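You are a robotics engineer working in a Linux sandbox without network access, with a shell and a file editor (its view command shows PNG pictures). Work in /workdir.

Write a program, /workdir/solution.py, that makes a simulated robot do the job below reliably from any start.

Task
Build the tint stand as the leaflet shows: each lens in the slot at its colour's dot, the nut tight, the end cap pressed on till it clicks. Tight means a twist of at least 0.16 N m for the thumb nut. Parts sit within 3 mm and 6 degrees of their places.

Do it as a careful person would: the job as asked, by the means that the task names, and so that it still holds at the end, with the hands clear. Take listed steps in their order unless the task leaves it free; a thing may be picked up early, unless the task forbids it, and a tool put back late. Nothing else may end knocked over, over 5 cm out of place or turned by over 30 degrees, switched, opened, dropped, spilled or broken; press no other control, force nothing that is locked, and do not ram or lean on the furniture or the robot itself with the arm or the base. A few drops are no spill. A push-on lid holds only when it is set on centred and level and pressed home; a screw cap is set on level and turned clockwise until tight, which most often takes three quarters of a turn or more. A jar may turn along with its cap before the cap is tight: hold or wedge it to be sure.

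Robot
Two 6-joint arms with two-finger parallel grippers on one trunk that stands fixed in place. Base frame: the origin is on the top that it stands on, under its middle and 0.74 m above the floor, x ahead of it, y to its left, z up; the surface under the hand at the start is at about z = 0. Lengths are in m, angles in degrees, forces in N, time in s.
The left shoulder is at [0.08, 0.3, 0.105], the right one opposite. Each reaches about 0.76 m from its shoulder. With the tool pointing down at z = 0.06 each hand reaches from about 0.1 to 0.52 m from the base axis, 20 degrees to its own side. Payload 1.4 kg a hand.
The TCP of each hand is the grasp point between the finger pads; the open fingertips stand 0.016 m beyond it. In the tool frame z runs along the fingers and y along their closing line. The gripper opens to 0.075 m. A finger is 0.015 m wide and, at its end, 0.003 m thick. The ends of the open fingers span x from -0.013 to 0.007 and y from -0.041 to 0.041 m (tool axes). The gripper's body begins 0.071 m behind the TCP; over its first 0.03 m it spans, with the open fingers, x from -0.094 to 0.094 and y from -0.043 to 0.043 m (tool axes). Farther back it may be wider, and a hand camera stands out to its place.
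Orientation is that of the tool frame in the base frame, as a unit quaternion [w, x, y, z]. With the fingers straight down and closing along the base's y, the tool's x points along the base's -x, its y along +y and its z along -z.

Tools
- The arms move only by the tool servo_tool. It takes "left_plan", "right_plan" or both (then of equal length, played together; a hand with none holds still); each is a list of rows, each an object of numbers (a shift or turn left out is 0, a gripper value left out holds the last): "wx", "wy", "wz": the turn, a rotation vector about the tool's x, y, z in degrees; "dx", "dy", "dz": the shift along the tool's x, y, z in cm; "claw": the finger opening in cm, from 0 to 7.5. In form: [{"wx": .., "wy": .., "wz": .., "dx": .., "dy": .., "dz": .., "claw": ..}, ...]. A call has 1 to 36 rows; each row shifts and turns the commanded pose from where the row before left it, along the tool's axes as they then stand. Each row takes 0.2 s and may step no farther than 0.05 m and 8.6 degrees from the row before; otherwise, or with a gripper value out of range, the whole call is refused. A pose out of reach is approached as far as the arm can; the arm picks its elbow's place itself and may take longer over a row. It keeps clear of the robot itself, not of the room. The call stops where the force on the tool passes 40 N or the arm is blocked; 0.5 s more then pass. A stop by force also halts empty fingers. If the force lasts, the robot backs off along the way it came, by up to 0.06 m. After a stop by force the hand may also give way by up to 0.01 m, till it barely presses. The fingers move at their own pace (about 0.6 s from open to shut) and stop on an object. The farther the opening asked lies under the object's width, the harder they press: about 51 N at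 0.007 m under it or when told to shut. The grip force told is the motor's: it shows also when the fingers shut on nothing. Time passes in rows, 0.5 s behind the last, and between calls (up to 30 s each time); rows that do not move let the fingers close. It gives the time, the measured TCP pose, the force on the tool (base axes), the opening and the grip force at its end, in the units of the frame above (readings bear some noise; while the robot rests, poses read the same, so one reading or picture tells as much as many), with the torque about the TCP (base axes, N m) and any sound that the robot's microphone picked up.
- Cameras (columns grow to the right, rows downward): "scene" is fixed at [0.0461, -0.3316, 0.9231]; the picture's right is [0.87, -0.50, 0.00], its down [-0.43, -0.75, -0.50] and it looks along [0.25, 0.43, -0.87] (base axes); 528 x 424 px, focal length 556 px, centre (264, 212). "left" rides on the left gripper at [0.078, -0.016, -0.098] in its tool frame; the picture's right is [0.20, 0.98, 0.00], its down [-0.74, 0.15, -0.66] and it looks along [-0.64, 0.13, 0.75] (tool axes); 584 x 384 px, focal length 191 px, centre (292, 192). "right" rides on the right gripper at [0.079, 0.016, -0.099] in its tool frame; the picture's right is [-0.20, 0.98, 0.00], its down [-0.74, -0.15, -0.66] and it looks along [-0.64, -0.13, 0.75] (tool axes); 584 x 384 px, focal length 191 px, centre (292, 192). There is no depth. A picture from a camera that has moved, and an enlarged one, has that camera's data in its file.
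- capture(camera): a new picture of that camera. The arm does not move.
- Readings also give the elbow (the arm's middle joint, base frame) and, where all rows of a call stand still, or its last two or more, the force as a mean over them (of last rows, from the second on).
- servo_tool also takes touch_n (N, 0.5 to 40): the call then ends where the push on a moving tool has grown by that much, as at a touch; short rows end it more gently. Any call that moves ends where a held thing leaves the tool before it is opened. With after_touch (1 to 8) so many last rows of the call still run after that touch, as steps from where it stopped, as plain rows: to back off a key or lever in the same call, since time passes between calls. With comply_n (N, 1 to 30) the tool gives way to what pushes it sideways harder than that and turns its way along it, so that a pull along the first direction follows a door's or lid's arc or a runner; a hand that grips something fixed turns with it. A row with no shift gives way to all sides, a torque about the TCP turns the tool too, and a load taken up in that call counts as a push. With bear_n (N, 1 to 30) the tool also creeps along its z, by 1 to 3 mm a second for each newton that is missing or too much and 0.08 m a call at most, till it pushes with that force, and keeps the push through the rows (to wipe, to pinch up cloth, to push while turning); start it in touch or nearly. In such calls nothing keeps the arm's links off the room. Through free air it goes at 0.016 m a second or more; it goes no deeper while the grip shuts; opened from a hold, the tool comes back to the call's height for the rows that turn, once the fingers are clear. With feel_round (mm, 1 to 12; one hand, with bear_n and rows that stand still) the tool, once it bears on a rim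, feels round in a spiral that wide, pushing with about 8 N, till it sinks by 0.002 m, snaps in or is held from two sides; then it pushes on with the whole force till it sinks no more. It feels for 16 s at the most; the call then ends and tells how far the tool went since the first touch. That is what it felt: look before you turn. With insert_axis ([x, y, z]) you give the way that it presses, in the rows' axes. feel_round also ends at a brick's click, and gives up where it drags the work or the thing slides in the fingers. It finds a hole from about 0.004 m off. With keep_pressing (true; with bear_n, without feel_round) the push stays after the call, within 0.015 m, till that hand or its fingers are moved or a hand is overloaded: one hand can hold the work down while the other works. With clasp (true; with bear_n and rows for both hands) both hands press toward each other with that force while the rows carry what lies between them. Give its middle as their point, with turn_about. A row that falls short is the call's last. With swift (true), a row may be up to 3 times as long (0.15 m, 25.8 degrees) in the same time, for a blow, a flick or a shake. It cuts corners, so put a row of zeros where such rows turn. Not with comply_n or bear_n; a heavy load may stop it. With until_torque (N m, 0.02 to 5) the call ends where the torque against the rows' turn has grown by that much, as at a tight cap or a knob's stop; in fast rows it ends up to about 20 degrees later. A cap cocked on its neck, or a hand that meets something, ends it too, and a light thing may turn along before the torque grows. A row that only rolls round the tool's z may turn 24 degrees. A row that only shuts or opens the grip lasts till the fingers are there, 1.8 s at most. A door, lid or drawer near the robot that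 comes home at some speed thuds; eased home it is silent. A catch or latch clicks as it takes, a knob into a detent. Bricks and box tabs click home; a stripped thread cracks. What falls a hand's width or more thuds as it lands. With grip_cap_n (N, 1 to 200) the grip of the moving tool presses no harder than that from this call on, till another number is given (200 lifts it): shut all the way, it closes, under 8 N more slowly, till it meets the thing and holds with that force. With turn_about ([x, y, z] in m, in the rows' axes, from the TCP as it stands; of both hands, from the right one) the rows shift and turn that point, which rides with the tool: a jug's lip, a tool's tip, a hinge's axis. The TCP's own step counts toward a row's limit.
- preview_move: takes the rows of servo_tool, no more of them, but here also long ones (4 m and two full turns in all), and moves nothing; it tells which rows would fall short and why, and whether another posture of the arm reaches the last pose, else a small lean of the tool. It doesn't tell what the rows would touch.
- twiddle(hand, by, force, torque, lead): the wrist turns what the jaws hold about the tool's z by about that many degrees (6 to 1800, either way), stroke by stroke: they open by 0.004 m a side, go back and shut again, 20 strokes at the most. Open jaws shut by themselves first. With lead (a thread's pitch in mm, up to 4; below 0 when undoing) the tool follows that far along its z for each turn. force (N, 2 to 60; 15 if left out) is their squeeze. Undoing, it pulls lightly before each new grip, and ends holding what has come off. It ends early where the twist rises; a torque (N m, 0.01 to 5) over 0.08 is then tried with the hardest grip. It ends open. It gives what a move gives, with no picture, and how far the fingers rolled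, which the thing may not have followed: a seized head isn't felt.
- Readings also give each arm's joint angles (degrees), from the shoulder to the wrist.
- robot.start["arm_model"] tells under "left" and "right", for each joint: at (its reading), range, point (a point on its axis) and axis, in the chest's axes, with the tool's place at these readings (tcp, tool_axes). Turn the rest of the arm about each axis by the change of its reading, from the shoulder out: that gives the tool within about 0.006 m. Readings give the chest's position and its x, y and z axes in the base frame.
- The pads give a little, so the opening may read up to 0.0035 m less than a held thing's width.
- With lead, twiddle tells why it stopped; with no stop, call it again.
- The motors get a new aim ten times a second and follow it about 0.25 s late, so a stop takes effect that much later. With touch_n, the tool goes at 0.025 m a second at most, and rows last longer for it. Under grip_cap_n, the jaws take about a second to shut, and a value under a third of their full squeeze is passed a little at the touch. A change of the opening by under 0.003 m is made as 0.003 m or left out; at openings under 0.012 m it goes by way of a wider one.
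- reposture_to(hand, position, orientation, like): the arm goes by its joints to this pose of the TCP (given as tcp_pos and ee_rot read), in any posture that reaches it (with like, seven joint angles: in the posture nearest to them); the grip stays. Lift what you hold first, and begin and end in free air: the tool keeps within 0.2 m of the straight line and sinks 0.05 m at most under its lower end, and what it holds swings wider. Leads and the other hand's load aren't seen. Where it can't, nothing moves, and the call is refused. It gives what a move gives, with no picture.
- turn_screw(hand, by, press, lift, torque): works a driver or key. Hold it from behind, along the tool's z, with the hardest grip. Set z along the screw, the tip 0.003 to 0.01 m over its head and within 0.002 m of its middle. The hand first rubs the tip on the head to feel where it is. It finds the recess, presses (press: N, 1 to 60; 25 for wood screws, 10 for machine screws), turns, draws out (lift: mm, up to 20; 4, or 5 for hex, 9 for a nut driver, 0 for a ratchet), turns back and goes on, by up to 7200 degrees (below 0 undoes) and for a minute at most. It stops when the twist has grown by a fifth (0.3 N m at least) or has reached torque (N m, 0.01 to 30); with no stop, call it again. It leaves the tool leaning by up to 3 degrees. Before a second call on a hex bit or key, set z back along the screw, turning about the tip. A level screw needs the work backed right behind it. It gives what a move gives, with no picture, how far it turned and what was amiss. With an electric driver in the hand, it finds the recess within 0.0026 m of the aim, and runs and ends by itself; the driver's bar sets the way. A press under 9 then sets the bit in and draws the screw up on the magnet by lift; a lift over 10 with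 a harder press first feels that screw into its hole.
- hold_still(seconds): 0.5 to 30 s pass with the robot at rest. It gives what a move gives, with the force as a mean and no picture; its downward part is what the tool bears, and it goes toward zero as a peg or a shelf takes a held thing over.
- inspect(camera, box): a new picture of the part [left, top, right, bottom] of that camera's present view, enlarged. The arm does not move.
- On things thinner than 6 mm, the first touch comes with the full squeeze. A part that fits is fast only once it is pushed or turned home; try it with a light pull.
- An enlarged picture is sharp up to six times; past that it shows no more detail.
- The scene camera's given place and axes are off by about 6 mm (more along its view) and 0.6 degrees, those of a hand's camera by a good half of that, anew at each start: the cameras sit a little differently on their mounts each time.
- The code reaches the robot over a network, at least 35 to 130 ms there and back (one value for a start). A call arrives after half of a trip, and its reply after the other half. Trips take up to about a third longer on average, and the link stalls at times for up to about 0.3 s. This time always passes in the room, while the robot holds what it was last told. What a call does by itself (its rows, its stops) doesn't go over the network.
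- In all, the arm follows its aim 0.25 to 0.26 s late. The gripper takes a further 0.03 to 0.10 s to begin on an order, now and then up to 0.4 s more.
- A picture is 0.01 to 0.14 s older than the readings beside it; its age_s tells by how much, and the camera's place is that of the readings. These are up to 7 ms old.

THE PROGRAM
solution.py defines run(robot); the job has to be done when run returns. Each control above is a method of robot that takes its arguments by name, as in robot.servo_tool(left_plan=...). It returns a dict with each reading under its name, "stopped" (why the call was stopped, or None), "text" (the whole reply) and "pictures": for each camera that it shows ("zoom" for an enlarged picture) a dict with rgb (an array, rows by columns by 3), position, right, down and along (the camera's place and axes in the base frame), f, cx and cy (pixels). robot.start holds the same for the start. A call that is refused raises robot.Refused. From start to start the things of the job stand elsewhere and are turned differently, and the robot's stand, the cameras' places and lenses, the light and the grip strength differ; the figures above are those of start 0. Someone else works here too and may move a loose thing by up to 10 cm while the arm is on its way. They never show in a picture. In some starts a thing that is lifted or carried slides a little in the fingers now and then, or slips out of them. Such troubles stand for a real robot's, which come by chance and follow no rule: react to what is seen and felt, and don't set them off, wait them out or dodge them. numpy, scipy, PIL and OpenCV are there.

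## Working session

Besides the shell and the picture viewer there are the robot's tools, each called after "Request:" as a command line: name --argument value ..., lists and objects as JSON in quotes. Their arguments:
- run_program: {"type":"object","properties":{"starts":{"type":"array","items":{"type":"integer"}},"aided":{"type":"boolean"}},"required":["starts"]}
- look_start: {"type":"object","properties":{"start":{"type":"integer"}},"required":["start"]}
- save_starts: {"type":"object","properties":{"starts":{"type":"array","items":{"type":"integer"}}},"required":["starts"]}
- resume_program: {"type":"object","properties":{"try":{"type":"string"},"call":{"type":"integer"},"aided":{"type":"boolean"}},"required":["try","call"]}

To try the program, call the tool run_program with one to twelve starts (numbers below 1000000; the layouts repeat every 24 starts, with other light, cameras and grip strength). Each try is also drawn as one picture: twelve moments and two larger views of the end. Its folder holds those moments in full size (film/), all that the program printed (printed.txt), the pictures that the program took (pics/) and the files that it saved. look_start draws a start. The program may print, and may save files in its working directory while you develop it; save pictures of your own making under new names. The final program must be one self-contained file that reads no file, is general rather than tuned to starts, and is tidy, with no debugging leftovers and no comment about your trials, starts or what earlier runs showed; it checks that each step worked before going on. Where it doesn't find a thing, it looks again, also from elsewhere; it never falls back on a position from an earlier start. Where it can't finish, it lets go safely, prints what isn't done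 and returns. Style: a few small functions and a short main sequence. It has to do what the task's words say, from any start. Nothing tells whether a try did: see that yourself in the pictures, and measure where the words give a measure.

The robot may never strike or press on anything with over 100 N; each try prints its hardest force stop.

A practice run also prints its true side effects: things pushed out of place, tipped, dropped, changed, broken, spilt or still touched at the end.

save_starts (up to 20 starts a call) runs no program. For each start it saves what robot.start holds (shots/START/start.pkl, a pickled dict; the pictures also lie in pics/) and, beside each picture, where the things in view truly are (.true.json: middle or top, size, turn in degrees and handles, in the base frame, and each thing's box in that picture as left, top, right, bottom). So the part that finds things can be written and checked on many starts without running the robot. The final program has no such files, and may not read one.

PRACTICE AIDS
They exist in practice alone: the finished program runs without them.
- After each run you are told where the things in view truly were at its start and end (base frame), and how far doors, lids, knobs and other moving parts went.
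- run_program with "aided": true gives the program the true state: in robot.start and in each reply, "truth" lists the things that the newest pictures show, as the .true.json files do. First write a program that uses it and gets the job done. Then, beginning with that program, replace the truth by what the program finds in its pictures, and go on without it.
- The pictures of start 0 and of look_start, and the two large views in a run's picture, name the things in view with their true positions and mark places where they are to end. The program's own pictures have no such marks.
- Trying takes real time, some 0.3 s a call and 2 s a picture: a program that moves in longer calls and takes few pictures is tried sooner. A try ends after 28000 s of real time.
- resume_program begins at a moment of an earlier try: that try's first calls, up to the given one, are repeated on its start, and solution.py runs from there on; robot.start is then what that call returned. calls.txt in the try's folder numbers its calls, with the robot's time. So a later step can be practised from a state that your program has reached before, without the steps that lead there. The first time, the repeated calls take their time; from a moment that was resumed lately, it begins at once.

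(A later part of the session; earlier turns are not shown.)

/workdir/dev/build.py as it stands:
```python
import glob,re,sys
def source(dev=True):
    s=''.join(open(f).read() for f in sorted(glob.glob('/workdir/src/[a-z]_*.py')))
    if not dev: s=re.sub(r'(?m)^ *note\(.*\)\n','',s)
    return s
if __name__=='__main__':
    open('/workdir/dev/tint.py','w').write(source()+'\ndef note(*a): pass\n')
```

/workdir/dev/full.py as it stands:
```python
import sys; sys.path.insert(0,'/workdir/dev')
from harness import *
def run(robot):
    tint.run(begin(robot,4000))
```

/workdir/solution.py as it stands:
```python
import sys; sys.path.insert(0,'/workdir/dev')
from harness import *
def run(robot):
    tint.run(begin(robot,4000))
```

```bash
cd /workdir && cat src/f_plan.py src/g_handle.py
```

```text
# ---------------------------------------------------------------- keeping clear

HIGH = np.array([0, -12, 86, 84, 0, 0])
AZIMUTHS = np.arange(-180, 180, 7.5)
ROOMY = 0.03


def posture(arm, pan, tip, roll):
    """A high posture, mirrored for the right arm."""
    return HIGH + arm.side * np.array([pan, 0, 0, 0, tip, roll], float)


def grasps(shape, azimuths, lean=28):
    """Poses of the tool in a thing's frame; it leans so that the wrist stays within its range high up."""
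    return shift(z=shape.grip) @ turn("z", azimuths) @ turn("y", -lean) @ FLIP @ inv(TIP) @ shape.depth


def obstacles(scene, arm, spared=()):
    """Solids with their poses and the extra room they need."""
    other = scene.other(arm)
    things = [thing for thing in scene.found() if thing.root() is not arm and thing not in spared]
    still = [pair for thing in things for pair in thing.solids()] + scene.fixtures()
    return [(*pair, 0) for pair in still] + [(*pair, 0.035) for pair in other.solids(other.q, other.width)]


def clearance(arm, q, width, room):
    """The least gap between the arm with its load and the solids of the room, for each row of readings."""
    own, gaps = arm.solids(q, width)[1:], np.full(len(q), ROOMY)
    if arm.held:
        own += [(solid, arm.frames(q)[-1] @ inv(arm.pose()) @ pose) for solid, pose in arm.held.solids()]
    middles = np.vstack([apply(pose, solid.middle) for solid, pose, _ in room])
    radii = np.array([solid.radius + extra for solid, _, extra in room])
    for mine, poses in own:
        apart = norm(apply(poses, mine.middle) - middles, axis=2) - radii - mine.radius
        for k in np.flatnonzero((apart < gaps[:, None]).any(0)):
            (theirs, pose, extra), near = room[k], apart[:, k] < gaps
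            gaps[near] = np.minimum(gaps[near], theirs.gap(mine, inv(pose) @ poses[near]) - extra)
    return gaps


def rate(scene, arm, exact, passing, width, spared, least=3 * MM):
    """How well the arm can take each choice of tool poses; minus infinity where it cannot.

    Poses that it only passes may lean a little. After troubles, chance has a say."""
    q = arm.exact_reading(np.stack(exact + passing, 1))
    eased_q = q.copy()
    eased_q[:, len(exact):, 3] -= 12
    slack, scores = leeway(eased_q).min(1), np.full(len(q), -np.inf)
    ok = slack > 3
    gaps = clearance(arm, q[ok].reshape(-1, 6), width, obstacles(scene, arm, spared)).reshape(-1, q.shape[1]).min(1)
    comfort = 0.5 * np.log(np.minimum(slack[ok], 15)) - abs(q[ok, :, 5]).max(1) / 200
    scores[ok] = np.where(gaps > least, np.log(np.maximum(gaps, least)) + comfort, -np.inf)
    return scores + scene.random.normal(0, 0.3 * scene.troubles, len(q))


def best_of(scores, what):
    """The index of the best score."""
    scores = np.array(scores)
    if scores.max() == -np.inf:
        raise Trouble(f"no pose to {what}")
    return np.unravel_index(scores.argmax(), scores.shape)


def detours(scene, start, goal):
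    """Lists of postures to pass through, the plainest first."""
    def lifted(q, share):
        return q + share * (HIGH - q) * [0, 1, 1, 1, 0, 0]
    yield []
    for a, b in (0.4, 0), (0, 0.4), (0.4, 0.4), (1, 0), (0, 1), (1, 1):
        yield [lifted(q, share) for q, share in ((start, a), (goal, b)) if share]
    for scale in np.linspace(4, 25, 120):
        vias = [lifted(q, scene.random.uniform(0, 1.2)) + scene.random.normal(0, scale, 6) for q in (start, goal)]
        yield np.clip(vias, LOWEST + 4, HIGHEST - 4)


def travel(scene, arm, goal):
    """Takes the arm to these joint readings by a way that has room all along."""
    room = obstacles(scene, arm) + [(TABLE, HERE, 0)]
    ends = clearance(arm, np.array([arm.aim, goal]), arm.width, room)
    for vias in detours(scene, arm.aim, goal):
        stops = [arm.aim, *vias, goal]
        path = np.vstack([arm.aim] + [glide(arm.side, a, b) for a, b in zip(stops, stops[1:])])
        checked = np.r_[(path[:-1] + path[1:]) / 2, path]
        tips = origin(forward(arm.side, checked)[-1])
        growing = ends - 0.3 * abs(ends) + 0.15 * norm(tips[:, None] - tips[[len(path) - 1, -1]], axis=2)
        if (clearance(arm, checked, arm.width, room) >= np.minimum(growing.min(1), 0.02)).all():
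            arm.play(path[1:])
            return arm.rebase()
    raise Trouble(f"no free way for the {arm.name} arm")


def park(scene, arm):
    """Out of the other arm's way, with the camera on the middle of the table."""
    travel(scene, arm, posture(arm, -5, -20, -55))


# ---------------------------------------------------------------- looking round, picking up, setting down

LOOKOUTS = [(45, -35, 105), (-5, -35, 105), (-5, 35, -105), (20, -15, 80), (-25, -30, 85), (15, 20, -85)]
LIFT, STATION = shift(z=0.028), np.array([0.24, 0])


def wake(scene):
    """Lifts the hands off the table and finds how their cameras sit."""
    for arm in scene.arms:
        x, y, _ = origin(arm.pose())
        lifted = shift(x, y, 0.28) @ turn("z", arm.q[0]) @ turn("y", -30) @ turn("z", arm.q[5]) @ FLIP
        arm.play(glide(arm.side, arm.q, arm.reading(lifted)))
        park(scene, arm)
        for width in 0.075, 0.035:
            arm.grip(width)
            calibrate_mount(scene, arm)


def missing(scene):
    return [thing for thing in scene.things if not thing.known() or thing.kind == "lens" and not thing.tint.any()]


def survey(scene, thorough=False):
    """Looks from high up, and again from elsewhere, until everything is found."""
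    for count, lookouts in enumerate([LOOKOUTS[:3], LOOKOUTS[3:], LOOKOUTS]):
        for arm in scene.arms:
            for lookout in lookouts:
                if missing(scene) or thorough and count == 0:
                    arm.grip(0.013)
                    travel(scene, arm, posture(arm, *lookout + scene.random.normal(0, 3 * count, 3)))
                    scan(scene, arm)
            park(scene, arm)
    if missing(scene):
        raise Trouble("cannot find the " + ", ".join(map(str, missing(scene))))


def look(scene, arm, *things, around=None):
    """Takes one enlarged picture and fits these things to it: True, False or None (hidden) for each."""
    around = np.vstack([apply(thing.pose(), thing.shape.corners) for thing in things]) if around is None else around
    picture = scene.zoom(arm, around)
    return [picture and scene.track(picture, thing) for thing in things]


def look_twice(scene, *things, around=None):
    """Looks with both cameras; tells for each thing whether one of them found it in place."""
    return [any(results) for results in zip(*[look(scene, arm, *things, around=around) for arm in scene.arms])]


def confirm(scene, arm, thing):
    """Refines where a thing stands; a loose one that has gone from there counts as lost."""
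    root = thing.root()
    if look(scene, arm, root) == [False]:
        if root.shape is not SHAPES["keyed stand"]:
            root.place = None
        raise Trouble(f"the {root} is not where it was")
    if thing is not root:
        look(scene, arm, thing)


def opening(thing):
    return min(thing.shape.width + (0.014 if thing.kind == "lens" else 0.026), 0.075)


def rate_grasps(scene, arm, thing, poses):
    return rate_tools(scene, arm, thing, [thing.pose() @ poses], [thing.parent])


def rate_tools(scene, arm, thing, exact, spared):
    """How well the arm can take some poses and grip or release a thing at the last, with the ways there and up."""
    last, back = exact[-1], thing.shape.back
    return rate(scene, arm, exact, [last @ (back + HERE) / 2, last @ back, LIFT @ last], opening(thing), [thing, *spared])


def pick(scene, arm, thing, grasp):
    """Grips a thing with the tool at this pose in its frame, and lifts it a little."""
    arm.grip(opening(thing))
    travel(scene, arm, arm.reading(thing.pose() @ grasp @ thing.shape.back))
    for back in 0.02, 0:
        before = origin(thing.pose())
        confirm(scene, arm, thing)
        if norm(origin(thing.pose()) - before) > 0.02:
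            raise Trouble(f"the {thing} has moved")
        arm.reach(thing.pose() @ grasp @ shift(z=-back), within=0.002)
    arm.grip(0)
    if abs(arm.width - thing.shape.width + MM) > 0.0024:
        let_go(arm, thing)
        raise Trouble(f"missed the {thing}")
    scene.belief.put(thing, arm, inv(grasp), IN_HAND * (thing.shape.width > 0.01 or [1, 0.25, 1, 0.4, 1, 0.4]))
    arm.held = thing
    arm.reach(LIFT @ arm.pose(), 0.01, 0.005)
    check_hold(scene, arm)


def check_hold(scene, arm):
    """Measures how the held thing sits in the fingers."""
    if arm.empty() or look(scene, arm, arm.held) == [False]:
        raise Trouble(f"the {arm.held} does not sit right in the hand")


def let_go(arm, thing, width=None):
    arm.held = None
    arm.grip(width or opening(thing))
    arm.step(after=thing.shape.back)
    arm.rebase()


def plan(scene, thing, places, yaws=AZIMUTHS, spared=()):
    """The arm, the grasp and the yaw that suit both where a round thing is and the places it has to pass."""
    poses, scores = grasps(thing.shape, AZIMUTHS), []
    steps = np.round((AZIMUTHS[:, None] + yaws + 180) / 7.5).astype(int) % len(AZIMUTHS)
    for arm in scene.arms:
        placing = rate_tools(scene, arm, thing, [place @ poses for place in places], spared)
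        scores.append(rate_grasps(scene, arm, thing, poses)[:, None] + placing[steps])
        if thing.shape is SHAPES["keyed stand"]:
            scores[-1][abs(np.sin(AZIMUTHS * DEG)) > 0.4] = -np.inf
    a, g, y = best_of(scores, f"move the {thing}")
    return scene.arms[a], poses[g], turn("z", yaws[y])


def touch_down(arm, place, step=3 * MM):
    """Lowers the held thing from over a place until it rests on something."""
    for depth in np.arange(0, 0.016, step):
        if arm.push(arm.tool_for(shift(z=-depth) @ place), stride=0.003)[2] < -1.2 * MM:
            return


def carry_to(scene, thing, spot, yaws=AZIMUTHS):
    """Moves a thing to a spot on the table, where it may have any of these yaws."""
    arm, grasp, turned = plan(scene, thing, [shift(*spot, 0.01), shift(*spot)], yaws)
    pick(scene, arm, thing, grasp)
    set_down(scene, arm, shift(*spot) @ turned)
    park(scene, arm)


def set_down(scene, arm, place):
    """Stands the held thing on the table at this pose."""
    def standing(x):
        pose = thing.pose(x)
        return shift(pose[..., 0, 3], pose[..., 1, 3]) @ turn("z", bearing(pose))
    thing = arm.held
    travel(scene, arm, arm.reading(arm.tool_for(shift(z=0.03) @ place)))
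    check_hold(scene, arm)
    arm.reach(arm.tool_for(shift(z=0.008) @ place), 0.01, 0.0015)
    touch_down(arm, place)
    scene.belief.put(thing, None, standing, spread(3, 0.2, 0.1, 3))
    let_go(arm, thing)
    confirm(scene, arm, thing)


def put_aside(scene, arm):
    """Stands the held part on the table wherever the hand can."""
    part = arm.held
    scene.belief.loosen(part.slot, IN_HAND)
    look_twice(scene, part)
    places = shift(*STATION if part is scene.stand else vacant_spot(scene, part, STATION)) @ turn("z", AZIMUTHS)
    set_down(scene, arm, places[best_of(rate_tools(scene, arm, part, [arm.tool_for(places)], []), f"put the {part} down")])


def free_gap(scene, spots, needs):
    """For each spot, the least room left to the things listed with the distance they need from it."""
    gaps = [np.ones(len(spots))]
    for solids, need in needs:
        for solid, pose in solids:
            gaps.append(solid.heights(apply(inv(pose), level(spots, 0.006))).max(1) - need)
    return np.min(gaps, 0)


def vacant_spot(scene, part, station):
    """A free spot on the table near a part and well away from the station."""
    spots, size = grid((0.16, -0.5), (0.46, 0.5), 0.02), part.shape.radius
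    others = [pair for thing in scene.found() if thing is not part for pair in thing.solids()[:1]] + scene.fixtures()
    room = np.minimum(free_gap(scene, spots, [(others, size)]), norm(spots - station, axis=1) - 0.1 - size)
    beyond = abs(norm(spots - [0.06, 0.3 * np.sign(origin(part.pose())[1])], axis=1) - 0.3)
    return spots[(np.minimum(room, 0.06) - 0.1 * norm(spots - origin(part.pose())[:2], axis=1) - np.maximum(beyond - 0.1, 0)).argmax()]
```

```bash
cd /workdir && cat src/h_build.py src/i_lens.py src/j_main.py
```

```text
# ---------------------------------------------------------------- parts that go on the spindle

STUD = np.array([[0, 0, SHOULDER - 0.015], [0, 0, STUD_TOP]])
LOWEST_TIP = 0.124
THREAD_START, PITCH, CAP_SEAT = 0.178, 1.25 * MM, 0.189
FIRM_TWIST, LEAST_TWIST = 0.34, 0.28  # as read, which is with up to 0.12 N m of the wrist's friction


def facing(scene, arm):
    """The azimuth, in the stand's frame, at which an arm points straight at the stand."""
    x, y, _ = -origin(inv(scene.stand.pose()) @ arm_base(arm.side))
    return np.arctan2(y, x) / DEG


def flat_votes(picture, stand, yaws):
    """How well the upright edges of the shaft show for each direction of its flat."""
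    shape, nudges, votes = SHAPES["keyed stand"], shift(np.linspace(-1.2, 1.2, 13) * MM), []
    for pose in inv(picture.arm.camera()) @ stand.pose() @ turn("z", yaws):
        eye = origin(inv(pose))[None]
        edges = shape.edges(eye)
        edges = edges[(edges[:, 2] > 0.14) & (abs(edges[:, 5]) > 0.9)]
        edges = edges[~shape.solids[1].hides(edges[:, :3], eye, -0.15 * MM)]
        votes.append((picture.support(moved(nudges @ pose, edges), 1.2) - 0.4).sum(1).max())
    return np.array(votes)


def find_flat(scene):
    """Looks at the shaft from six sides to tell which way its flat faces."""
    stand, yaws, votes = scene.stand, np.arange(0, 360, 4), 0
    for arm in scene.arms:
        arm.grip(0.075)
        for aside in -35, 0, 35:
            travel(scene, arm, arm.reading(stand.pose() @ grasps(stand.shape, facing(scene, arm) + aside) @ shift(z=-0.075)))
            confirm(scene, arm, stand)
            votes = votes + flat_votes(scene.zoom(arm, apply(stand.pose(), STUD), 0.005), stand, yaws)
        park(scene, arm)
    note("flat lead", votes.max() - votes[abs((yaws - yaws[votes.argmax()] + 180) % 360 - 180) > 15].max())
    scene.belief.put(stand, None, lambda x: stand.pose(x) @ turn("z", yaws[votes.argmax()]), spread(0.5, 0, 0, 2))
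    stand.shape = SHAPES["keyed stand"]


def clear_station(scene):
    """A spot for the stand that both arms reach well; parts that are in the way are moved off."""
    spots, parts = grid((0.225, -0.03), (0.251, 0.031), 0.005), scene.all(*DOTS, *SMALL_TONES)
    gaps = [free_gap(scene, spots, [(part.solids()[:1], 0.078 if part.kind in ("collar", "large tier") else 0.115)]) for part in parts]
    fixed = free_gap(scene, spots, [(thing.solids()[:1], 0.13) for thing in scene.all("rack", "leaflet")])
    best = ((np.array(gaps) < 0).sum(0) - 100 * np.minimum(fixed, 0) + 40 * norm(spots - STATION, axis=1)).argmin()
    note("station", spots[best], fixed[best], [str(p) for p, gap in zip(parts, gaps) if gap[best] < 0])
    for part, gap in zip(parts, gaps):
        if gap[best] < 0:
            carry_to(scene, part, vacant_spot(scene, part, spots[best]))
    return spots[best]


def set_up_stand(scene, stand):
    """Puts the stand between the arms, squarely turned, so that they reach every slot."""
    station = clear_station(scene)
    for _ in range(4):
        keyed = stand.shape is SHAPES["keyed stand"]
        if keyed or norm(origin(stand.pose())[:2] - station) > 0.03:
            carry_to(scene, stand, station, np.arange(-180, 180, 90) if keyed else AZIMUTHS)
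        find_flat(scene)
        note("stand at", origin(stand.pose()), bearing(stand.pose()))
        if norm(origin(stand.pose())[:2] - station) < 0.008 and abs((bearing(stand.pose()) + 45) % 90 - 45) < 5:
            return
    raise Trouble("the stand does not stay squarely")


def spindle(scene):
    """The stand and the parts threaded on it."""
    return [scene.stand, *scene.children(scene.stand)]


def stack(scene):
    return [thing for thing in scene.found() if thing.root() is scene.stand]


def height_of(scene, part):
    return origin(inv(scene.stand.pose()) @ part.pose())[2]


def seat_of(scene, part):
    """The height at which a part rests on those threaded before it."""
    return PLATE + sum(round(other.shape.height, 3) for other in scene.children(scene.stand) if other is not part)


def bring_over_stud(scene, part, lowest):
    """Fetches a part to above the stud; gives the arm and the part's turn in the stand's frame."""
    places = [scene.stand.pose() @ shift(z=z) for z in (STUD_TOP + 0.012, lowest)]
    yaws = np.zeros(1) if part.kind in DOTS else AZIMUTHS
    try:
        arm, grasp, turned = plan(scene, part, places, yaws, spindle(scene))
    except Trouble:
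        carry_to(scene, part, vacant_spot(scene, part, STATION), bearing(part.pose()) + np.r_[-120:-70:15, 75:125:15])
        arm, grasp, turned = plan(scene, part, places, yaws, spindle(scene))
    pick(scene, arm, part, grasp)
    travel(scene, arm, arm.reading(arm.tool_for(places[0] @ turned)))
    return arm, turned


def line_up(scene, arm, base, place, marks):
    """Brings the held part to a place in the frame of a base, looking with both cameras at it and at marks of the base."""
    part = arm.held
    scene.belief.loosen(part.slot, IN_HAND / 2)
    for _ in range(4):
        around = np.r_[apply(base.pose(), marks), apply(part.pose(), part.shape.corners)]
        seen = [look(scene, eye, base, part, around=around) for eye in (arm, scene.other(arm))]
        if not all(any(results) for results in zip(*seen)):
            check_hold(scene, arm)
            confirm(scene, scene.other(arm), base)
        off = norm(origin(base.pose() @ place) - origin(part.pose()))
        note("line up", (untwist(inv(base.pose() @ place) @ part.pose()) * np.repeat([1000, 1 / DEG], 3)).round(1))
        arm.reach(arm.tool_for(base.pose() @ place), 0.008, 0.8 * MM)
        if off < 0.004:
            return


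def goes_down(scene, arm, place, depth):
    """Lowers the held part from a place in the stand's frame; goes back up if that is blocked."""
    start = scene.stand.pose() @ place
    short = arm.push(arm.tool_for(start), arm.tool_for(shift(z=-depth) @ start), stride=0.004)
    note("down", origin(place), short * 1000, arm.reply[arm.name + "_wrist_force"])
    if short[2] < -1.6 * MM:
        arm.push(arm.tool_for(start))
    return short[2] >= -1.6 * MM


def leave_on_spindle(scene, arm, place, doubt):
    """Lets go of the held part and checks that it has come to this place in the stand's frame."""
    part = arm.held
    scene.belief.put(part, scene.stand, place, doubt)
    scene.belief.loosen(scene.stand.slot, NUDGED / 2)
    let_go(arm, part)
    seen = look_twice(scene, part)
    park(scene, arm)
    if not any(seen + look_twice(scene, part)):
        raise Trouble(f"the {part} is not seen on its seat")


def thread(scene, part):
    """Slides a part onto the spindle, as far as the hand can go with it, and lets it run down to its seat."""
    stand, seat = scene.stand, seat_of(scene, part)
    lens_tops = [height_of(scene, lens) + lens.shape.height + 0.009 for lens in scene.all("lens") if lens.root() is stand]
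    lowest = max(max([LOWEST_TIP, *lens_tops]) - part.shape.grip, seat + 0.002)
    arm, turned = bring_over_stud(scene, part, lowest)
    aside = 1.3 * MM if part.kind in DOTS else 0
    for attempt in range(7):
        place = shift(*[aside, 0] + scene.random.normal(0, 0.3 * MM * attempt, 2), STUD_TOP + 0.005) @ turned
        line_up(scene, arm, stand, place, STUD)
        if goes_down(scene, arm, place, 0.014):
            break
    else:
        raise Trouble(f"the {part} does not go over the stud")
    arm.reach(arm.tool_for(stand.pose() @ shift(aside, 0, SHOULDER + 0.005) @ turned), 0.006, 0.002)
    for attempt in range(14):
        dither = twist(scene.random.normal(0, min(attempt, 4) * spread(0.25, 0, 0, 1.2)))
        if goes_down(scene, arm, shift(z=SHOULDER + 0.004) @ dither @ turned, 0.012):
            break
    else:
        raise Trouble(f"the {part} does not go over the shaft")
    short = arm.push(arm.tool_for(stand.pose() @ shift(z=lowest) @ turned), stride=0.006)
    note("slid", short * 1000, arm.reply[arm.name + "_wrist_force"])
    leave_on_spindle(scene, arm, shift(z=seat) @ turned, spread(0.3, 0.3, 0.3, 3))


# ---------------------------------------------------------------- nut and cap

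def press_onto_stud(scene, part, height, force):
    """Feels a close-fitting part onto the stud, down to about this height."""
    arm, turned = bring_over_stud(scene, part, height)
    stand, hover = scene.stand, shift(z=STUD_TOP + 0.004) @ turned
    for _ in range(5):
        line_up(scene, arm, stand, hover, STUD)
        arm.push(arm.tool_for(stand.pose() @ shift(z=-0.003) @ hover), stride=0.004)
        heard = arm.feel_down(force, 4)
        scene.belief.loosen(arm.wobble, 2 * WOBBLE)
        look_twice(scene, stand, part, around=apply(stand.pose(), STUD))
        off = origin(inv(stand.pose()) @ part.pose()) - [0, 0, height]
        note("FELT", off * 1000, heard, arm.reply["stopped"])
        if norm(off[:2]) < 0.005 and off[2] < 0.004:
            return arm, heard
        arm.push(arm.tool_for(shift(z=STUD_TOP + 0.004 - height - off[2]) @ part.pose()))
    raise Trouble(f"the {part} does not go onto the stud")


def grip_nut(scene, arm, nut, step):
    """Swings the open fingers back round the nut and grips it; gives the rows of a clockwise stroke."""
    azimuths = facing(scene, arm) + np.arange(54, -55, -step)
    sinking = height_of(scene, nut) + PITCH * (azimuths - azimuths[0]) / 360
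    tools = scene.stand.pose() @ shift(z=sinking) @ grasps(nut.shape, azimuths)
    behind = -bearing(arm.pose() @ inv(tools[0]))
    back = azimuths[0] - behind * (1 - eased(abs(behind) / 7)[:, 0])
    arm.play(arm.reading(scene.stand.pose() @ shift(z=sinking[0]) @ grasps(nut.shape, back)))
    arm.rebase()
    arm.grip(0)
    if abs(arm.width - nut.shape.width + MM) > 0.003:
        raise Trouble("missed the nut")
    return arm.reading(tools[1:])


def stroke(scene, arm, nut, carefully):
    """Turns the nut by one stroke; tells whether it resisted or, when done carefully, whether it is tight."""
    rows, start, twists = grip_nut(scene, arm, nut, 3 if carefully else 6), arm.pose(), [0]
    if carefully:
        for row in rows:
            arm.play(row[None])
            twists.append(arm.reply[arm.name + "_ft_torque"][2])
            if min(twists[-2:]) > FIRM_TWIST:
                break
        firm = np.minimum(twists[1:], twists[:-1]).max() > LEAST_TWIST
    else:
        firm = arm.play(rows, rest=1, until_torque=0.15)
    turned = -bearing(arm.pose() @ inv(start))
    note("stroke", firm, turned, arm.width, arm.reply[arm.name + "_ft_torque"], arm.reply[arm.name + "_wrist_force"], twists)
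    arm.grip(0.04)
    scene.belief.put(nut, scene.stand, shift(z=height_of(scene, nut) - PITCH * turned / 360), spread(0.2, 0.7, 0.5, 0))
    scene.belief.loosen(scene.stand.slot, spread(0.4, 0, 0, 0.5))
    return firm


def screw_on(scene, nut):
    """Starts the nut on its thread and turns it down until it is tight on the drum."""
    if nut.parent is not scene.stand:
        arm, _ = press_onto_stud(scene, nut, THREAD_START, 6)
        leave_on_spindle(scene, arm, shift(z=THREAD_START), spread(0.3, 2, 1, 0))
    arm = min(scene.arms, key=lambda arm: norm(origin(arm_base(arm.side)) - origin(nut.pose())))
    tool = scene.stand.pose() @ shift(z=height_of(scene, nut)) @ grasps(nut.shape, facing(scene, arm))
    arm.grip(0.04)
    travel(scene, arm, arm.reading(tool @ nut.shape.back))
    look_twice(scene, scene.stand, nut, around=apply(scene.stand.pose(), STUD))
    arm.reach(scene.stand.pose() @ shift(z=height_of(scene, nut)) @ grasps(nut.shape, facing(scene, arm)))
    for count in range(45):
        tight = stroke(scene, arm, nut, False) and stroke(scene, arm, nut, True)
        if tight or count % 3 == 0:
            look(scene, arm, nut)
            note("H", height_of(scene, nut))
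        if tight:
            break
    let_go(arm, nut, 0.04)
    park(scene, arm)
    if not tight or height_of(scene, nut) > seat_of(scene, nut) + 0.0025:
        raise Trouble("the nut does not come down tight")


def press_on(scene, cap):
    """Presses the cap onto the stud until it clicks."""
    arm, heard = press_onto_stud(scene, cap, CAP_SEAT, 28)
    for _ in range(3):
        before = origin(arm.pose())
        heard = arm.feel_down(30, 1) or heard
        note("again", heard, (origin(arm.pose()) - before) * 1000, arm.reply["text"][-250:])
        if heard:
            break
    leave_on_spindle(scene, arm, shift(z=CAP_SEAT), spread(0.3, 1.5, 1, 0))
    note("cap at", height_of(scene, cap))
    if not heard:
        raise Trouble("the cap did not click")


# ---------------------------------------------------------------- lenses

LEANS = [28, 14, 42, 0]


def slot_places(tier, colour):
    """The poses, in a tier's frame, of a lens in the free slots of this colour, either way round."""
    slots = spokes(tier.kind)[np.array(DOTS[tier.kind]) == colour] @ shift(SLOT_RADIUS[tier.kind], 0, PLATE - SLOT_DEPTH)
    return [slot @ turn("z", way) for slot in slots for way in (90, -90)]


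def leaning(slot, pitch, along, across, height):
    """A lens over its slot, leaning outward and so that one corner of its tab comes first."""
    inward = np.sign(inv(slot)[..., 1, 3])
    return slot @ shift(0.009 + along, across, height) @ turn("y", pitch) @ turn("x", inward * pitch * 0.6) @ shift(-0.009)


def free_slots(scene, lens, tier):
    taken = [origin(other.place) for other in scene.children(tier) if other is not lens]
    return np.array([slot for slot in slot_places(tier, lens.colour) if all(norm(origin(slot) - spot) > 0.01 for spot in taken)])


def rate_slots(scene, arm, lens, tier, slots, grasp):
    """How well the arm can seat a lens, held by this grasp, at each pose."""
    places = [leaning(slots, 7, -2 * MM, 0, SLOT_DEPTH + 0.005), slots]
    return rate_tools(scene, arm, lens, [tier.pose() @ place @ grasp for place in places], stack(scene))


def fetch_lens(scene, lens, tier, slots):
    """Picks a lens with the arm, from the side and at the lean that suit one of its slots too."""
    scores = np.zeros((2, len(LEANS), 2))
    for a, k in np.ndindex(scores.shape[:2]):
        arm, poses = scene.arms[a], grasps(lens.shape, np.array([0, 180]), LEANS[k])
        scores[a, k] = rate_grasps(scene, arm, lens, poses) + rate_slots(scene, arm, lens, tier, slots, poses[0]).max() - 0.2 * k
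    note("lens scores", np.round(scores, 1).tolist())
    a, k, other_way = best_of(scores, f"move the {lens}")
    if other_way:
        scene.belief.put(lens, lens.parent, lambda x: lens.place @ twist(x[..., lens.slot]) @ turn("z", 180), np.zeros(6))
    pick(scene, scene.arms[a], lens, grasps(lens.shape, 0, LEANS[k]))


def slips_in(scene, arm, tier, slot, across):
    """Dips one corner of the tab into the slot, rights the lens and pushes it home; lifts it again if it stayed out."""
    lens = arm.held
    scene.belief.loosen(tier.slot, spread(0.2, 0.1, 0.2, 1.5))
    line_up(scene, arm, tier, leaning(slot, 7, -2 * MM, across, SLOT_DEPTH + 0.005), apply(slot, lens.shape.corners))
    steps = [(7, -2 * MM, across, 8 * MM), (6, 2 * MM, across, 7 * MM), (2, 1.5 * MM, 0, 4 * MM), (0, 0, 0, 0)]
    short = arm.push(*[arm.tool_for(tier.pose() @ leaning(slot, *step)) for step in steps], stride=0.002)
    scene.belief.loosen(tier.slot, spread(0.2, 0.3, 0.5, 1.5))
    scene.belief.loosen(arm.wobble, 2 * WOBBLE)
    seen = look_twice(scene, tier, lens, around=apply(lens.pose(), lens.shape.corners))
    off = origin(inv(tier.pose() @ slot) @ lens.pose())
    note("PECK", short * 1000, untwist(inv(tier.pose() @ slot) @ lens.pose()) * np.repeat([1000, 1 / DEG], 3), seen, arm.reply[arm.name + "_wrist_force"])
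    if off[2] > 2.5 * MM:
        arm.push(arm.tool_for(tier.pose() @ leaning(slot, 7, -2 * MM, 0, SLOT_DEPTH + 0.008)))
    scene.belief.loosen(arm.wobble, 2 * WOBBLE)
    return off[2] <= 2.5 * MM


def square_tier(scene, arm, tier):
    """Turns a tier, by the held lens in its slot, back to the middle of its play on the shaft."""
    for _ in range(3):
        stand = scene.stand.pose()
        back = turn("z", -bearing(inv(stand) @ tier.pose()))
        note("square", bearing(back))
        if abs(bearing(back)) < 2:
            return
        arm.step(before=stand @ back @ inv(stand))
        scene.belief.put(tier, scene.stand, lambda x: back @ tier.place @ twist(x[..., tier.slot]), SPUN)
        look_twice(scene, tier, around=apply(arm.held.pose(), arm.held.shape.corners))


def seat_lens(scene, lens):
    """Takes a lens to the slot at its colour's dot."""
    tier = next(tier for tier in scene.all(*DOTS) if lens.colour in DOTS[tier.kind])
    slots = free_slots(scene, lens, tier)
    if lens.parent not in scene.arms:
        fetch_lens(scene, lens, tier, slots)
    arm = lens.parent
    slot = slots[best_of(rate_slots(scene, arm, lens, tier, slots, inv(lens.pose()) @ arm.pose()), f"seat the {lens}")]
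    travel(scene, arm, arm.reading(arm.tool_for(tier.pose() @ leaning(slot, 7, -2 * MM, 0, 0.026))))
    if not any(slips_in(scene, arm, tier, slot, scene.random.normal(0, min(0.1 * k, 0.6) * MM)) for k in range(8)):
        raise Trouble(f"the {lens} does not go into its slot")
    square_tier(scene, arm, tier)
    scene.belief.put(lens, tier, slot, SEATED)
    let_go(arm, lens, 0.0135)
    seen = look_twice(scene, tier, lens, around=apply(lens.pose(), lens.shape.corners))[1]
    park(scene, arm)
    off = untwist(inv(tier.pose() @ slot) @ lens.pose())
    note("SEATED", seen, off * np.repeat([1000, 1 / DEG], 3))
    if not (seen or look_twice(scene, lens)[0]) or norm(off[:3]) > 2.5 * MM or norm(off[3:]) > 8 * DEG:
        raise Trouble(f"the {lens} does not sit right")


# ---------------------------------------------------------------- the job

LEAFLET = [(set_up_stand, "stand"), (thread, "collar"), (thread, "large tier"),
           *[(seat_lens, colour) for colour in ("blue", "teal", "green", "yellow", "pink", "purple", "orange", "red")],
           (thread, "spacer"), (thread, "small tier"),
           *[(seat_lens, colour) for colour in ("brown", "brown", "grey", "grey")],
           (thread, "spacer"), (thread, "drum"), (screw_on, "nut"), (press_on, "cap")]


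def withdraw(scene, arm):
    """Takes a hand clear of whatever it was working on."""
    part = arm.held
    if not arm.empty():
        x, y, z = origin(inv(scene.stand.pose()) @ part.pose())
        threaded = part is not scene.stand and np.hypot(x, y) < 0.015
        arm.step(before=shift(z=max(STUD_TOP + 0.01 - z, 0) if threaded else 0.015))
        return
    if part:
        part.place, arm.held = None, None
    if origin(arm.pose())[2] < 0.22:
        arm.grip(min(arm.width + 0.01, 0.075))
        arm.step(after=shift(z=-0.04))


def recover(scene):
    """Frees the hands, as far as that is safe, and finds again what has been lost."""
    for arm in scene.arms:
        withdraw(scene, arm)
        if arm.held and arm.held.kind != "lens":
            put_aside(scene, arm)
        park(scene, arm)
    if scene.stand.known():
        scene.belief.loosen(scene.stand.slot, NUDGED)
        look_twice(scene, *spindle(scene)[:3], around=apply(scene.stand.pose(), scene.stand.shape.corners))
    survey(scene)


def get_ready(scene):
    wake(scene)
    survey(scene, thorough=True)
    name_lenses(scene)


def persist(scene, step, *parts):
    """Tries a step, and again after tidying up, a few times."""
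    for scene.troubles in range(5):
        try:
            if scene.troubles:
                recover(scene)
            return step(scene, *parts)
        except (Trouble, scene.arms[0].robot.Refused) as trouble:
            note("!! trouble", trouble)
            reason = trouble
    raise Trouble(reason)


def run(robot):
    scene, done = Scene(robot), []
    try:
        persist(scene, get_ready)
        for step, name in LEAFLET:
            part = next(thing for thing in scene.things if name in (thing.kind, thing.colour) and thing not in done)
            persist(scene, step, part)
            done.append(part)
            note("DONE", part, scene, done)
        print("The tint stand is built.")
    except Trouble as trouble:
        print(f"Stopped: {trouble}. Not done: {', '.join(name for _, name in LEAFLET[len(done):])}.")
```

```bash
cd /workdir && nproc && free -g && python3 dev/build.py && cp dev/full.py solution.py && ls runs | tail -8 && du -sh runs && df -h /workdir | tail -1
```

```text
2
               total        used        free      shared  buff/cache   available
Mem:               3           0           3           0           0           3
Swap:              0           0           0
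047_start11
048_start11
049_start0
049_start1
049_start2
049_start3
049_start4
049_start5
2.2G	runs
/dev/vda        252G  3.7G   78G   5% /
```

Request:
run_program --starts '[0,2,3,4,6,7,8,9]' --aided true

```text
start 0: the program ran to its end; ended at 1186 s after 720 calls; force stops 0; side effects: ts green is still touched; picture: runs/050_start0/film.png
truly, at the start (base frame, m): spindle base middle [0.302, 0.169, 0.1], turned 143.0 degrees; foot collar middle [0.24, 0.038, 0.007], turned -78.0 degrees; sample lens middle [0.488, -0.188, 0.031], turned -88.0 degrees; sample lens middle [0.423, 0.321, 0.031], turned -65.0 degrees; sample lens middle [0.439, -0.131, 0.031], turned -88.0 degrees; sample lens middle [0.442, 0.394, 0.031], turned -65.0 degrees; sample lens middle [0.485, -0.072, 0.031], turned -88.0 degrees; sample lens middle [0.374, 0.427, 0.031], turned -65.0 degrees; sample lens middle [0.44, -0.189, 0.031], turned -88.0 degrees; sample lens middle [0.418, 0.447, 0.031], turned -65.0 degrees; large tier middle [0.157, 0.471, 0.015], turned 115.0 degrees; sample lens middle [0.437, -0.073, 0.031], turned -88.0 degrees; sample lens middle [0.398, 0.374, 0.031], turned -65.0 degrees; sample lens middle [0.466, 0.341, 0.031], turned -65.0 degrees; sample lens middle [0.487, -0.13, 0.031], turned -88.0 degrees; small tier middle [0.119, 0.084, 0.015], turned 65.0 degrees
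truly, at the end (base frame, m): spindle base middle [0.257, -0.004, 0.1], turned -176.0 degrees; sample lens middle [0.489, -0.188, 0.031], turned -89.0 degrees; sample lens middle [0.423, 0.321, 0.031], turned -65.0 degrees; sample lens middle [0.439, -0.131, 0.031], turned -89.0 degrees; sample lens middle [0.313, 0.251, 0.226], turned -62.0 degrees; sample lens middle [0.269, -0.063, 0.057], turned -169.0 degrees; sample lens middle [0.307, -0.037, 0.057], turned -125.0 degrees; sample lens middle [0.441, -0.189, 0.031], turned -89.0 degrees; sample lens middle [0.418, 0.447, 0.031], turned -65.0 degrees; large tier middle [0.257, -0.004, 0.043], turned -168.0 degrees; sample lens middle [0.438, -0.073, 0.031], turned -89.0 degrees; sample lens middle [0.399, 0.374, 0.031], turned -65.0 degrees; sample lens middle [0.467, 0.342, 0.031], turned -65.0 degrees; sample lens middle [0.487, -0.13, 0.031], turned -89.0 degrees; small tier middle [0.119, 0.084, 0.015], turned 65.0 degrees; tier spacer middle [0.258, -0.175, 0.014], turned -37.0 degrees
Stopped: no free way for the left arm. Not done: green, yellow, pink, purple, orange, red, spacer, small tier, brown, brown, grey, grey, spacer, drum, nut, cap.

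start 2: the program ran to its end; ended at 2355 s after 1264 calls; force stops 0; side effects: none; picture: runs/050_start2/film.png
truly, at the start (base frame, m): spindle base middle [0.177, 0.187, 0.1], turned 80.0 degrees; foot collar middle [0.232, 0.07, 0.007], turned -55.0 degrees; sample lens middle [0.498, -0.137, 0.031], turned -92.0 degrees; sample lens middle [0.4, 0.396, 0.031], turned -94.0 degrees; sample lens middle [0.452, -0.077, 0.031], turned -92.0 degrees; sample lens middle [0.452, 0.45, 0.031], turned -94.0 degrees; sample lens middle [0.503, -0.021, 0.031], turned -92.0 degrees; sample lens middle [0.408, 0.511, 0.031], turned -94.0 degrees; sample lens middle [0.45, -0.135, 0.031], turned -92.0 degrees; sample lens middle [0.456, 0.508, 0.031], turned -94.0 degrees; large tier middle [0.283, 0.43, 0.015], turned 94.0 degrees; sample lens middle [0.455, -0.019, 0.031], turned -92.0 degrees; sample lens middle [0.404, 0.453, 0.031], turned -94.0 degrees; sample lens middle [0.448, 0.392, 0.031], turned -94.0 degrees; sample lens middle [0.5, -0.079, 0.031], turned -92.0 degrees; small tier middle [0.43, 0.147, 0.015], turned -129.0 degrees
truly, at the end (base frame, m): spindle base middle [0.245, -0.004, 0.1], turned 1.0 degrees; sample lens middle [0.247, -0.064, 0.057], turned -178.0 degrees; sample lens middle [0.305, -0.001, 0.057], turned 94.0 degrees; sample lens middle [0.289, -0.044, 0.057], turned -133.0 degrees; sample lens middle [0.286, 0.041, 0.057], turned 139.0 degrees; sample lens middle [0.243, 0.056, 0.057], turned -177.0 degrees; sample lens middle [0.201, 0.037, 0.057], turned 47.0 degrees; sample lens middle [0.244, -0.037, 0.115], turned 179.0 degrees; sample lens middle [0.204, -0.048, 0.057], turned 136.0 degrees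; large tier middle [0.245, -0.004, 0.043], turned 2.0 degrees; sample lens middle [0.246, 0.027, 0.115], turned 180.0 degrees; sample lens middle [0.214, -0.003, 0.115], turned 88.0 degrees; sample lens middle [0.185, -0.006, 0.057], turned 92.0 degrees; sample lens middle [0.276, -0.004, 0.115], turned -92.0 degrees; small tier middle [0.245, -0.004, 0.101], turned -1.0 degrees; tier spacer middle [0.246, -0.004, 0.13], turned 57.0 degrees
The tint stand is built.

start 3: the program ran to its end; ended at 2204 s after 1350 calls; force stops 0; side effects: ts orange is still touched; picture: runs/050_start3/film.png
truly, at the start (base frame, m): spindle base middle [0.295, -0.071, 0.1], turned -3.0 degrees; foot collar middle [0.319, -0.29, 0.007], turned -61.0 degrees; sample lens middle [0.548, -0.361, 0.031], turned -77.0 degrees; sample lens middle [0.413, 0.236, 0.031], turned -91.0 degrees; sample lens middle [0.488, -0.316, 0.031], turned -77.0 degrees; sample lens middle [0.463, 0.293, 0.031], turned -91.0 degrees; sample lens middle [0.521, -0.248, 0.031], turned -77.0 degrees; sample lens middle [0.416, 0.352, 0.031], turned -91.0 degrees; sample lens middle [0.501, -0.372, 0.031], turned -77.0 degrees; sample lens middle [0.464, 0.351, 0.031], turned -91.0 degrees; large tier middle [0.259, 0.164, 0.015], turned -15.0 degrees; sample lens middle [0.474, -0.259, 0.031], turned -77.0 degrees; sample lens middle [0.415, 0.294, 0.031], turned -91.0 degrees; sample lens middle [0.461, 0.235, 0.031], turned -91.0 degrees; sample lens middle [0.534, -0.304, 0.031], turned -77.0 degrees; small tier middle [0.184, -0.31, 0.015], turned 13.0 degrees
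truly, at the end (base frame, m): spindle base middle [0.251, -0.01, 0.1], turned -4.0 degrees; sample lens middle [0.549, -0.361, 0.031], turned -76.0 degrees; sample lens middle [0.297, 0.26, 0.219], turned -62.0 degrees; sample lens middle [0.308, -0.022, 0.057], turned 78.0 degrees; sample lens middle [0.301, 0.023, 0.057], turned -57.0 degrees; sample lens middle [0.263, 0.047, 0.057], turned -12.0 degrees; sample lens middle [0.218, 0.04, 0.057], turned 33.0 degrees; sample lens middle [0.191, 0.003, 0.057], turned 78.0 degrees; sample lens middle [0.201, -0.043, 0.057], turned 123.0 degrees; large tier middle [0.251, -0.01, 0.043], turned -12.0 degrees; sample lens middle [0.475, -0.26, 0.031], turned -76.0 degrees; sample lens middle [0.415, 0.294, 0.031], turned -91.0 degrees; sample lens middle [0.462, 0.235, 0.031], turned -91.0 degrees; sample lens middle [0.535, -0.305, 0.031], turned -76.0 degrees; small tier middle [0.184, -0.31, 0.015], turned 13.0 degrees; tier spacer middle [0.395, 0.088, 0.014], turned 35.0 degrees
Stopped: no pose to seat the orange lens. Not done: orange, red, spacer, small tier, brown, brown, grey, grey, spacer, drum, nut, cap.

start 4: the program ran to its end; ended at 1252 s after 786 calls; force stops 0; side effects: none; picture: runs/050_start4/film.png
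truly, at the start (base frame, m): spindle base middle [0.253, -0.028, 0.1], turned -26.0 degrees; foot collar middle [0.208, -0.376, 0.007], turned 92.0 degrees; sample lens middle [0.48, -0.341, 0.031], turned -93.0 degrees; sample lens middle [0.413, 0.153, 0.031], turned -101.0 degrees; sample lens middle [0.435, -0.281, 0.031], turned -93.0 degrees; sample lens middle [0.471, 0.2, 0.031], turned -101.0 degrees; sample lens middle [0.485, -0.225, 0.031], turned -93.0 degrees; sample lens middle [0.436, 0.266, 0.031], turned -101.0 degrees; sample lens middle [0.432, -0.339, 0.031], turned -93.0 degrees; sample lens middle [0.483, 0.257, 0.031], turned -101.0 degrees; large tier middle [0.234, 0.218, 0.015], turned -138.0 degrees; sample lens middle [0.437, -0.223, 0.031], turned -93.0 degrees; sample lens middle [0.424, 0.209, 0.031], turned -101.0 degrees; sample lens middle [0.46, 0.143, 0.031], turned -101.0 degrees; sample lens middle [0.483, -0.283, 0.031], turned -93.0 degrees; small tier middle [0.198, -0.206, 0.015], turned -34.0 degrees
truly, at the end (base frame, m): spindle base middle [0.239, -0.005, 0.1], turned -4.0 degrees; sample lens middle [0.238, -0.065, 0.057], turned -3.0 degrees; sample lens middle [0.28, -0.047, 0.057], turned -137.0 degrees; sample lens middle [0.299, -0.006, 0.057], turned -92.0 degrees; sample lens middle [0.283, 0.036, 0.057], turned -47.0 degrees; sample lens middle [0.241, 0.055, 0.057], turned 179.0 degrees; sample lens middle [0.198, 0.039, 0.057], turned 42.0 degrees; sample lens middle [0.178, -0.004, 0.057], turned 88.0 degrees; sample lens middle [0.196, -0.046, 0.057], turned 132.0 degrees; large tier middle [0.239, -0.005, 0.043], turned -2.0 degrees; sample lens middle [0.237, -0.038, 0.115], turned 177.0 degrees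; sample lens middle [0.208, -0.003, 0.115], turned -94.0 degrees; sample lens middle [0.241, 0.026, 0.115], turned -3.0 degrees; sample lens middle [0.27, -0.007, 0.115], turned -95.0 degrees; small tier middle [0.239, -0.005, 0.101], turned -3.0 degrees; tier spacer middle [0.539, -0.292, 0.014], turned 6.0 degrees
Stopped: no pose to move the spacer. Not done: spacer, drum, nut, cap.

start 6: the program ran to its end; ended at 250 s after 178 calls; force stops 0; side effects: none; picture: runs/050_start6/film.png
truly, at the start (base frame, m): spindle base middle [0.203, -0.056, 0.1], turned -89.0 degrees; sample lens middle [0.391, -0.305, 0.031], turned -72.0 degrees; sample lens middle [0.379, 0.175, 0.031], turned -89.0 degrees; sample lens middle [0.328, -0.265, 0.031], turned -72.0 degrees; sample lens middle [0.426, 0.233, 0.031], turned -89.0 degrees; sample lens middle [0.356, -0.195, 0.031], turned -72.0 degrees; sample lens middle [0.378, 0.291, 0.031], turned -89.0 degrees; sample lens middle [0.345, -0.32, 0.031], turned -72.0 degrees; sample lens middle [0.426, 0.291, 0.031], turned -89.0 degrees; large tier middle [0.226, 0.14, 0.015], turned 67.0 degrees; sample lens middle [0.31, -0.21, 0.031], turned -72.0 degrees; sample lens middle [0.378, 0.233, 0.031], turned -89.0 degrees; sample lens middle [0.427, 0.175, 0.031], turned -89.0 degrees; sample lens middle [0.373, -0.25, 0.031], turned -72.0 degrees; small tier middle [0.179, -0.222, 0.015], turned 14.0 degrees; tier spacer middle [0.186, -0.485, 0.014], turned -128.0 degrees
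truly, at the end (base frame, m): spindle base middle [0.229, -0.012, 0.1], turned -92.0 degrees; foot collar middle [0.129, -0.403, 0.007], turned 25.0 degrees; sample lens middle [0.391, -0.305, 0.031], turned -72.0 degrees; sample lens middle [0.379, 0.175, 0.031], turned -89.0 degrees; sample lens middle [0.328, -0.265, 0.031], turned -72.0 degrees; sample lens middle [0.426, 0.233, 0.031], turned -89.0 degrees; sample lens middle [0.356, -0.195, 0.031], turned -72.0 degrees; sample lens middle [0.378, 0.291, 0.031], turned -89.0 degrees; sample lens middle [0.345, -0.32, 0.031], turned -72.0 degrees; sample lens middle [0.426, 0.291, 0.031], turned -89.0 degrees; large tier middle [0.226, 0.14, 0.015], turned 67.0 degrees; sample lens middle [0.31, -0.21, 0.031], turned -72.0 degrees; sample lens middle [0.378, 0.233, 0.031], turned -89.0 degrees; sample lens middle [0.427, 0.175, 0.031], turned -89.0 degrees; sample lens middle [0.373, -0.25, 0.031], turned -72.0 degrees; small tier middle [0.179, -0.222, 0.015], turned 14.0 degrees
Stopped: no pose to move the collar. Not done: collar, large tier, blue, teal, green, yellow, pink, purple, orange, red, spacer, small tier, brown, brown, grey, grey, spacer, drum, nut, cap.

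start 7: the program ran to its end; ended at 1435 s after 922 calls; force stops 0; side effects: none; picture: runs/050_start7/film.png
truly, at the start (base frame, m): spindle base middle [0.217, -0.013, 0.1], turned 15.0 degrees; foot collar middle [0.438, -0.128, 0.007], turned 34.0 degrees; sample lens middle [0.441, -0.381, 0.031], turned -105.0 degrees; sample lens middle [0.418, 0.197, 0.031], turned -101.0 degrees; sample lens middle [0.409, -0.312, 0.031], turned -105.0 degrees; sample lens middle [0.476, 0.245, 0.031], turned -101.0 degrees; sample lens middle [0.471, -0.269, 0.031], turned -105.0 degrees; sample lens middle [0.44, 0.311, 0.031], turned -101.0 degrees; sample lens middle [0.394, -0.368, 0.031], turned -105.0 degrees; sample lens middle [0.487, 0.302, 0.031], turned -101.0 degrees; large tier middle [0.264, 0.174, 0.015], turned 86.0 degrees; sample lens middle [0.424, -0.256, 0.031], turned -105.0 degrees; sample lens middle [0.429, 0.254, 0.031], turned -101.0 degrees; sample lens middle [0.465, 0.188, 0.031], turned -101.0 degrees; sample lens middle [0.456, -0.325, 0.031], turned -105.0 degrees; small tier middle [0.285, -0.171, 0.015], turned -102.0 degrees
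truly, at the end (base frame, m): spindle base middle [0.245, 0.014, 0.1], turned -2.0 degrees; sample lens middle [0.243, -0.046, 0.057], turned 179.0 degrees; sample lens middle [0.213, 0.014, 0.115], turned -90.0 degrees; sample lens middle [0.305, 0.013, 0.057], turned -91.0 degrees; sample lens middle [0.288, 0.055, 0.057], turned 134.0 degrees; sample lens middle [0.204, 0.057, 0.057], turned 43.0 degrees; sample lens middle [0.185, 0.015, 0.057], turned -90.0 degrees; sample lens middle [0.202, -0.027, 0.057], turned 133.0 degrees; large tier middle [0.245, 0.014, 0.043], turned -1.0 degrees; sample lens middle [0.244, -0.019, 0.115], turned 180.0 degrees; sample lens middle [0.276, 0.013, 0.115], turned 90.0 degrees; sample lens middle [0.245, 0.044, 0.115], turned -1.0 degrees; sample lens middle [0.286, -0.029, 0.057], turned -136.0 degrees; small tier middle [0.245, 0.013, 0.101], turned 0.0 degrees; tier spacer middle [0.245, 0.014, 0.13], turned -105.0 degrees; tier spacer middle [0.244, 0.013, 0.072], turned 100.0 degrees
Stopped: no pose to move the nut. Not done: nut, cap.

start 8: the program ran to its end; ended at 940 s after 561 calls; force stops 0; side effects: none; picture: runs/050_start8/film.png
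truly, at the start (base frame, m): spindle base middle [0.317, 0.211, 0.1], turned -124.0 degrees; foot collar middle [0.444, 0.258, 0.007], turned -138.0 degrees; sample lens middle [0.528, -0.069, 0.031], turned -77.0 degrees; sample lens middle [0.335, 0.481, 0.031], turned -115.0 degrees; sample lens middle [0.467, -0.023, 0.031], turned -77.0 degrees; sample lens middle [0.402, 0.513, 0.031], turned -115.0 degrees; sample lens middle [0.501, 0.044, 0.031], turned -77.0 degrees; sample lens middle [0.383, 0.586, 0.031], turned -115.0 degrees; sample lens middle [0.481, -0.08, 0.031], turned -77.0 degrees; sample lens middle [0.427, 0.566, 0.031], turned -115.0 degrees; large tier middle [0.159, 0.534, 0.015], turned 165.0 degrees; sample lens middle [0.454, 0.033, 0.031], turned -77.0 degrees; sample lens middle [0.359, 0.533, 0.031], turned -115.0 degrees; sample lens middle [0.378, 0.461, 0.031], turned -115.0 degrees; sample lens middle [0.514, -0.012, 0.031], turned -77.0 degrees; small tier middle [0.255, -0.008, 0.015], turned 79.0 degrees
truly, at the end (base frame, m): spindle base middle [0.243, 0.015, 0.1], turned -174.0 degrees; foot collar middle [0.243, 0.015, 0.021], turned 175.0 degrees; sample lens middle [0.529, -0.07, 0.031], turned -77.0 degrees; sample lens middle [0.196, 0.052, 0.057], turned 51.0 degrees; sample lens middle [0.182, 0.008, 0.057], turned -84.0 degrees; sample lens middle [0.205, -0.032, 0.057], turned 141.0 degrees; sample lens middle [0.249, -0.046, 0.057], turned 6.0 degrees; sample lens middle [0.289, -0.023, 0.057], turned 51.0 degrees; sample lens middle [0.303, 0.022, 0.057], turned -84.0 degrees; sample lens middle [0.28, 0.061, 0.057], turned 141.0 degrees; large tier middle [0.243, 0.015, 0.043], turned -174.0 degrees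; sample lens middle [0.456, 0.033, 0.031], turned -77.0 degrees; sample lens middle [0.36, 0.535, 0.031], turned -115.0 degrees; sample lens middle [0.379, 0.462, 0.031], turned -115.0 degrees; sample lens middle [0.516, -0.013, 0.031], turned -77.0 degrees; small tier middle [0.339, -0.205, 0.015], turned 49.0 degrees
Stopped: no pose to move the red lens. Not done: red, spacer, small tier, brown, brown, grey, grey, spacer, drum, nut, cap.

start 9: the program ran to its end; ended at 344 s after 220 calls; force stops 0; side effects: none; picture: runs/050_start9/film.png
truly, at the start (base frame, m): spindle base middle [0.442, -0.181, 0.1], turned -167.0 degrees; foot collar middle [0.61, -0.396, 0.007], turned 126.0 degrees; sample lens middle [0.438, -0.439, 0.031], turned -89.0 degrees; sample lens middle [0.393, 0.162, 0.031], turned -90.0 degrees; sample lens middle [0.389, -0.382, 0.031], turned -89.0 degrees; sample lens middle [0.441, 0.221, 0.031], turned -90.0 degrees; sample lens middle [0.436, -0.323, 0.031], turned -89.0 degrees; sample lens middle [0.393, 0.278, 0.031], turned -90.0 degrees; sample lens middle [0.39, -0.44, 0.031], turned -89.0 degrees; sample lens middle [0.441, 0.279, 0.031], turned -90.0 degrees; large tier middle [0.252, 0.135, 0.015], turned -68.0 degrees; sample lens middle [0.388, -0.324, 0.031], turned -89.0 degrees; sample lens middle [0.393, 0.22, 0.031], turned -90.0 degrees; sample lens middle [0.441, 0.163, 0.031], turned -90.0 degrees; sample lens middle [0.437, -0.381, 0.031], turned -89.0 degrees; small tier middle [0.163, -0.091, 0.015], turned -62.0 degrees
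truly, at the end (base frame, m): spindle base middle [0.224, -0.02, 0.1], turned -178.0 degrees; foot collar middle [0.61, -0.396, 0.007], turned 126.0 degrees; sample lens middle [0.438, -0.439, 0.031], turned -89.0 degrees; sample lens middle [0.393, 0.162, 0.031], turned -90.0 degrees; sample lens middle [0.389, -0.382, 0.031], turned -89.0 degrees; sample lens middle [0.441, 0.221, 0.031], turned -90.0 degrees; sample lens middle [0.436, -0.323, 0.031], turned -89.0 degrees; sample lens middle [0.393, 0.278, 0.031], turned -90.0 degrees; sample lens middle [0.39, -0.44, 0.031], turned -89.0 degrees; sample lens middle [0.441, 0.279, 0.031], turned -90.0 degrees; large tier middle [0.252, 0.135, 0.015], turned -68.0 degrees; sample lens middle [0.388, -0.324, 0.031], turned -89.0 degrees; sample lens middle [0.393, 0.22, 0.031], turned -90.0 degrees; sample lens middle [0.441, 0.163, 0.031], turned -90.0 degrees; sample lens middle [0.437, -0.381, 0.031], turned -89.0 degrees; small tier middle [0.259, -0.3, 0.015], turned -142.0 degrees
Stopped: no pose to move the collar. Not done: collar, large tier, blue, teal, green, yellow, pink, purple, orange, red, spacer, small tier, brown, brown, grey, grey, spacer, drum, nut, cap.
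```

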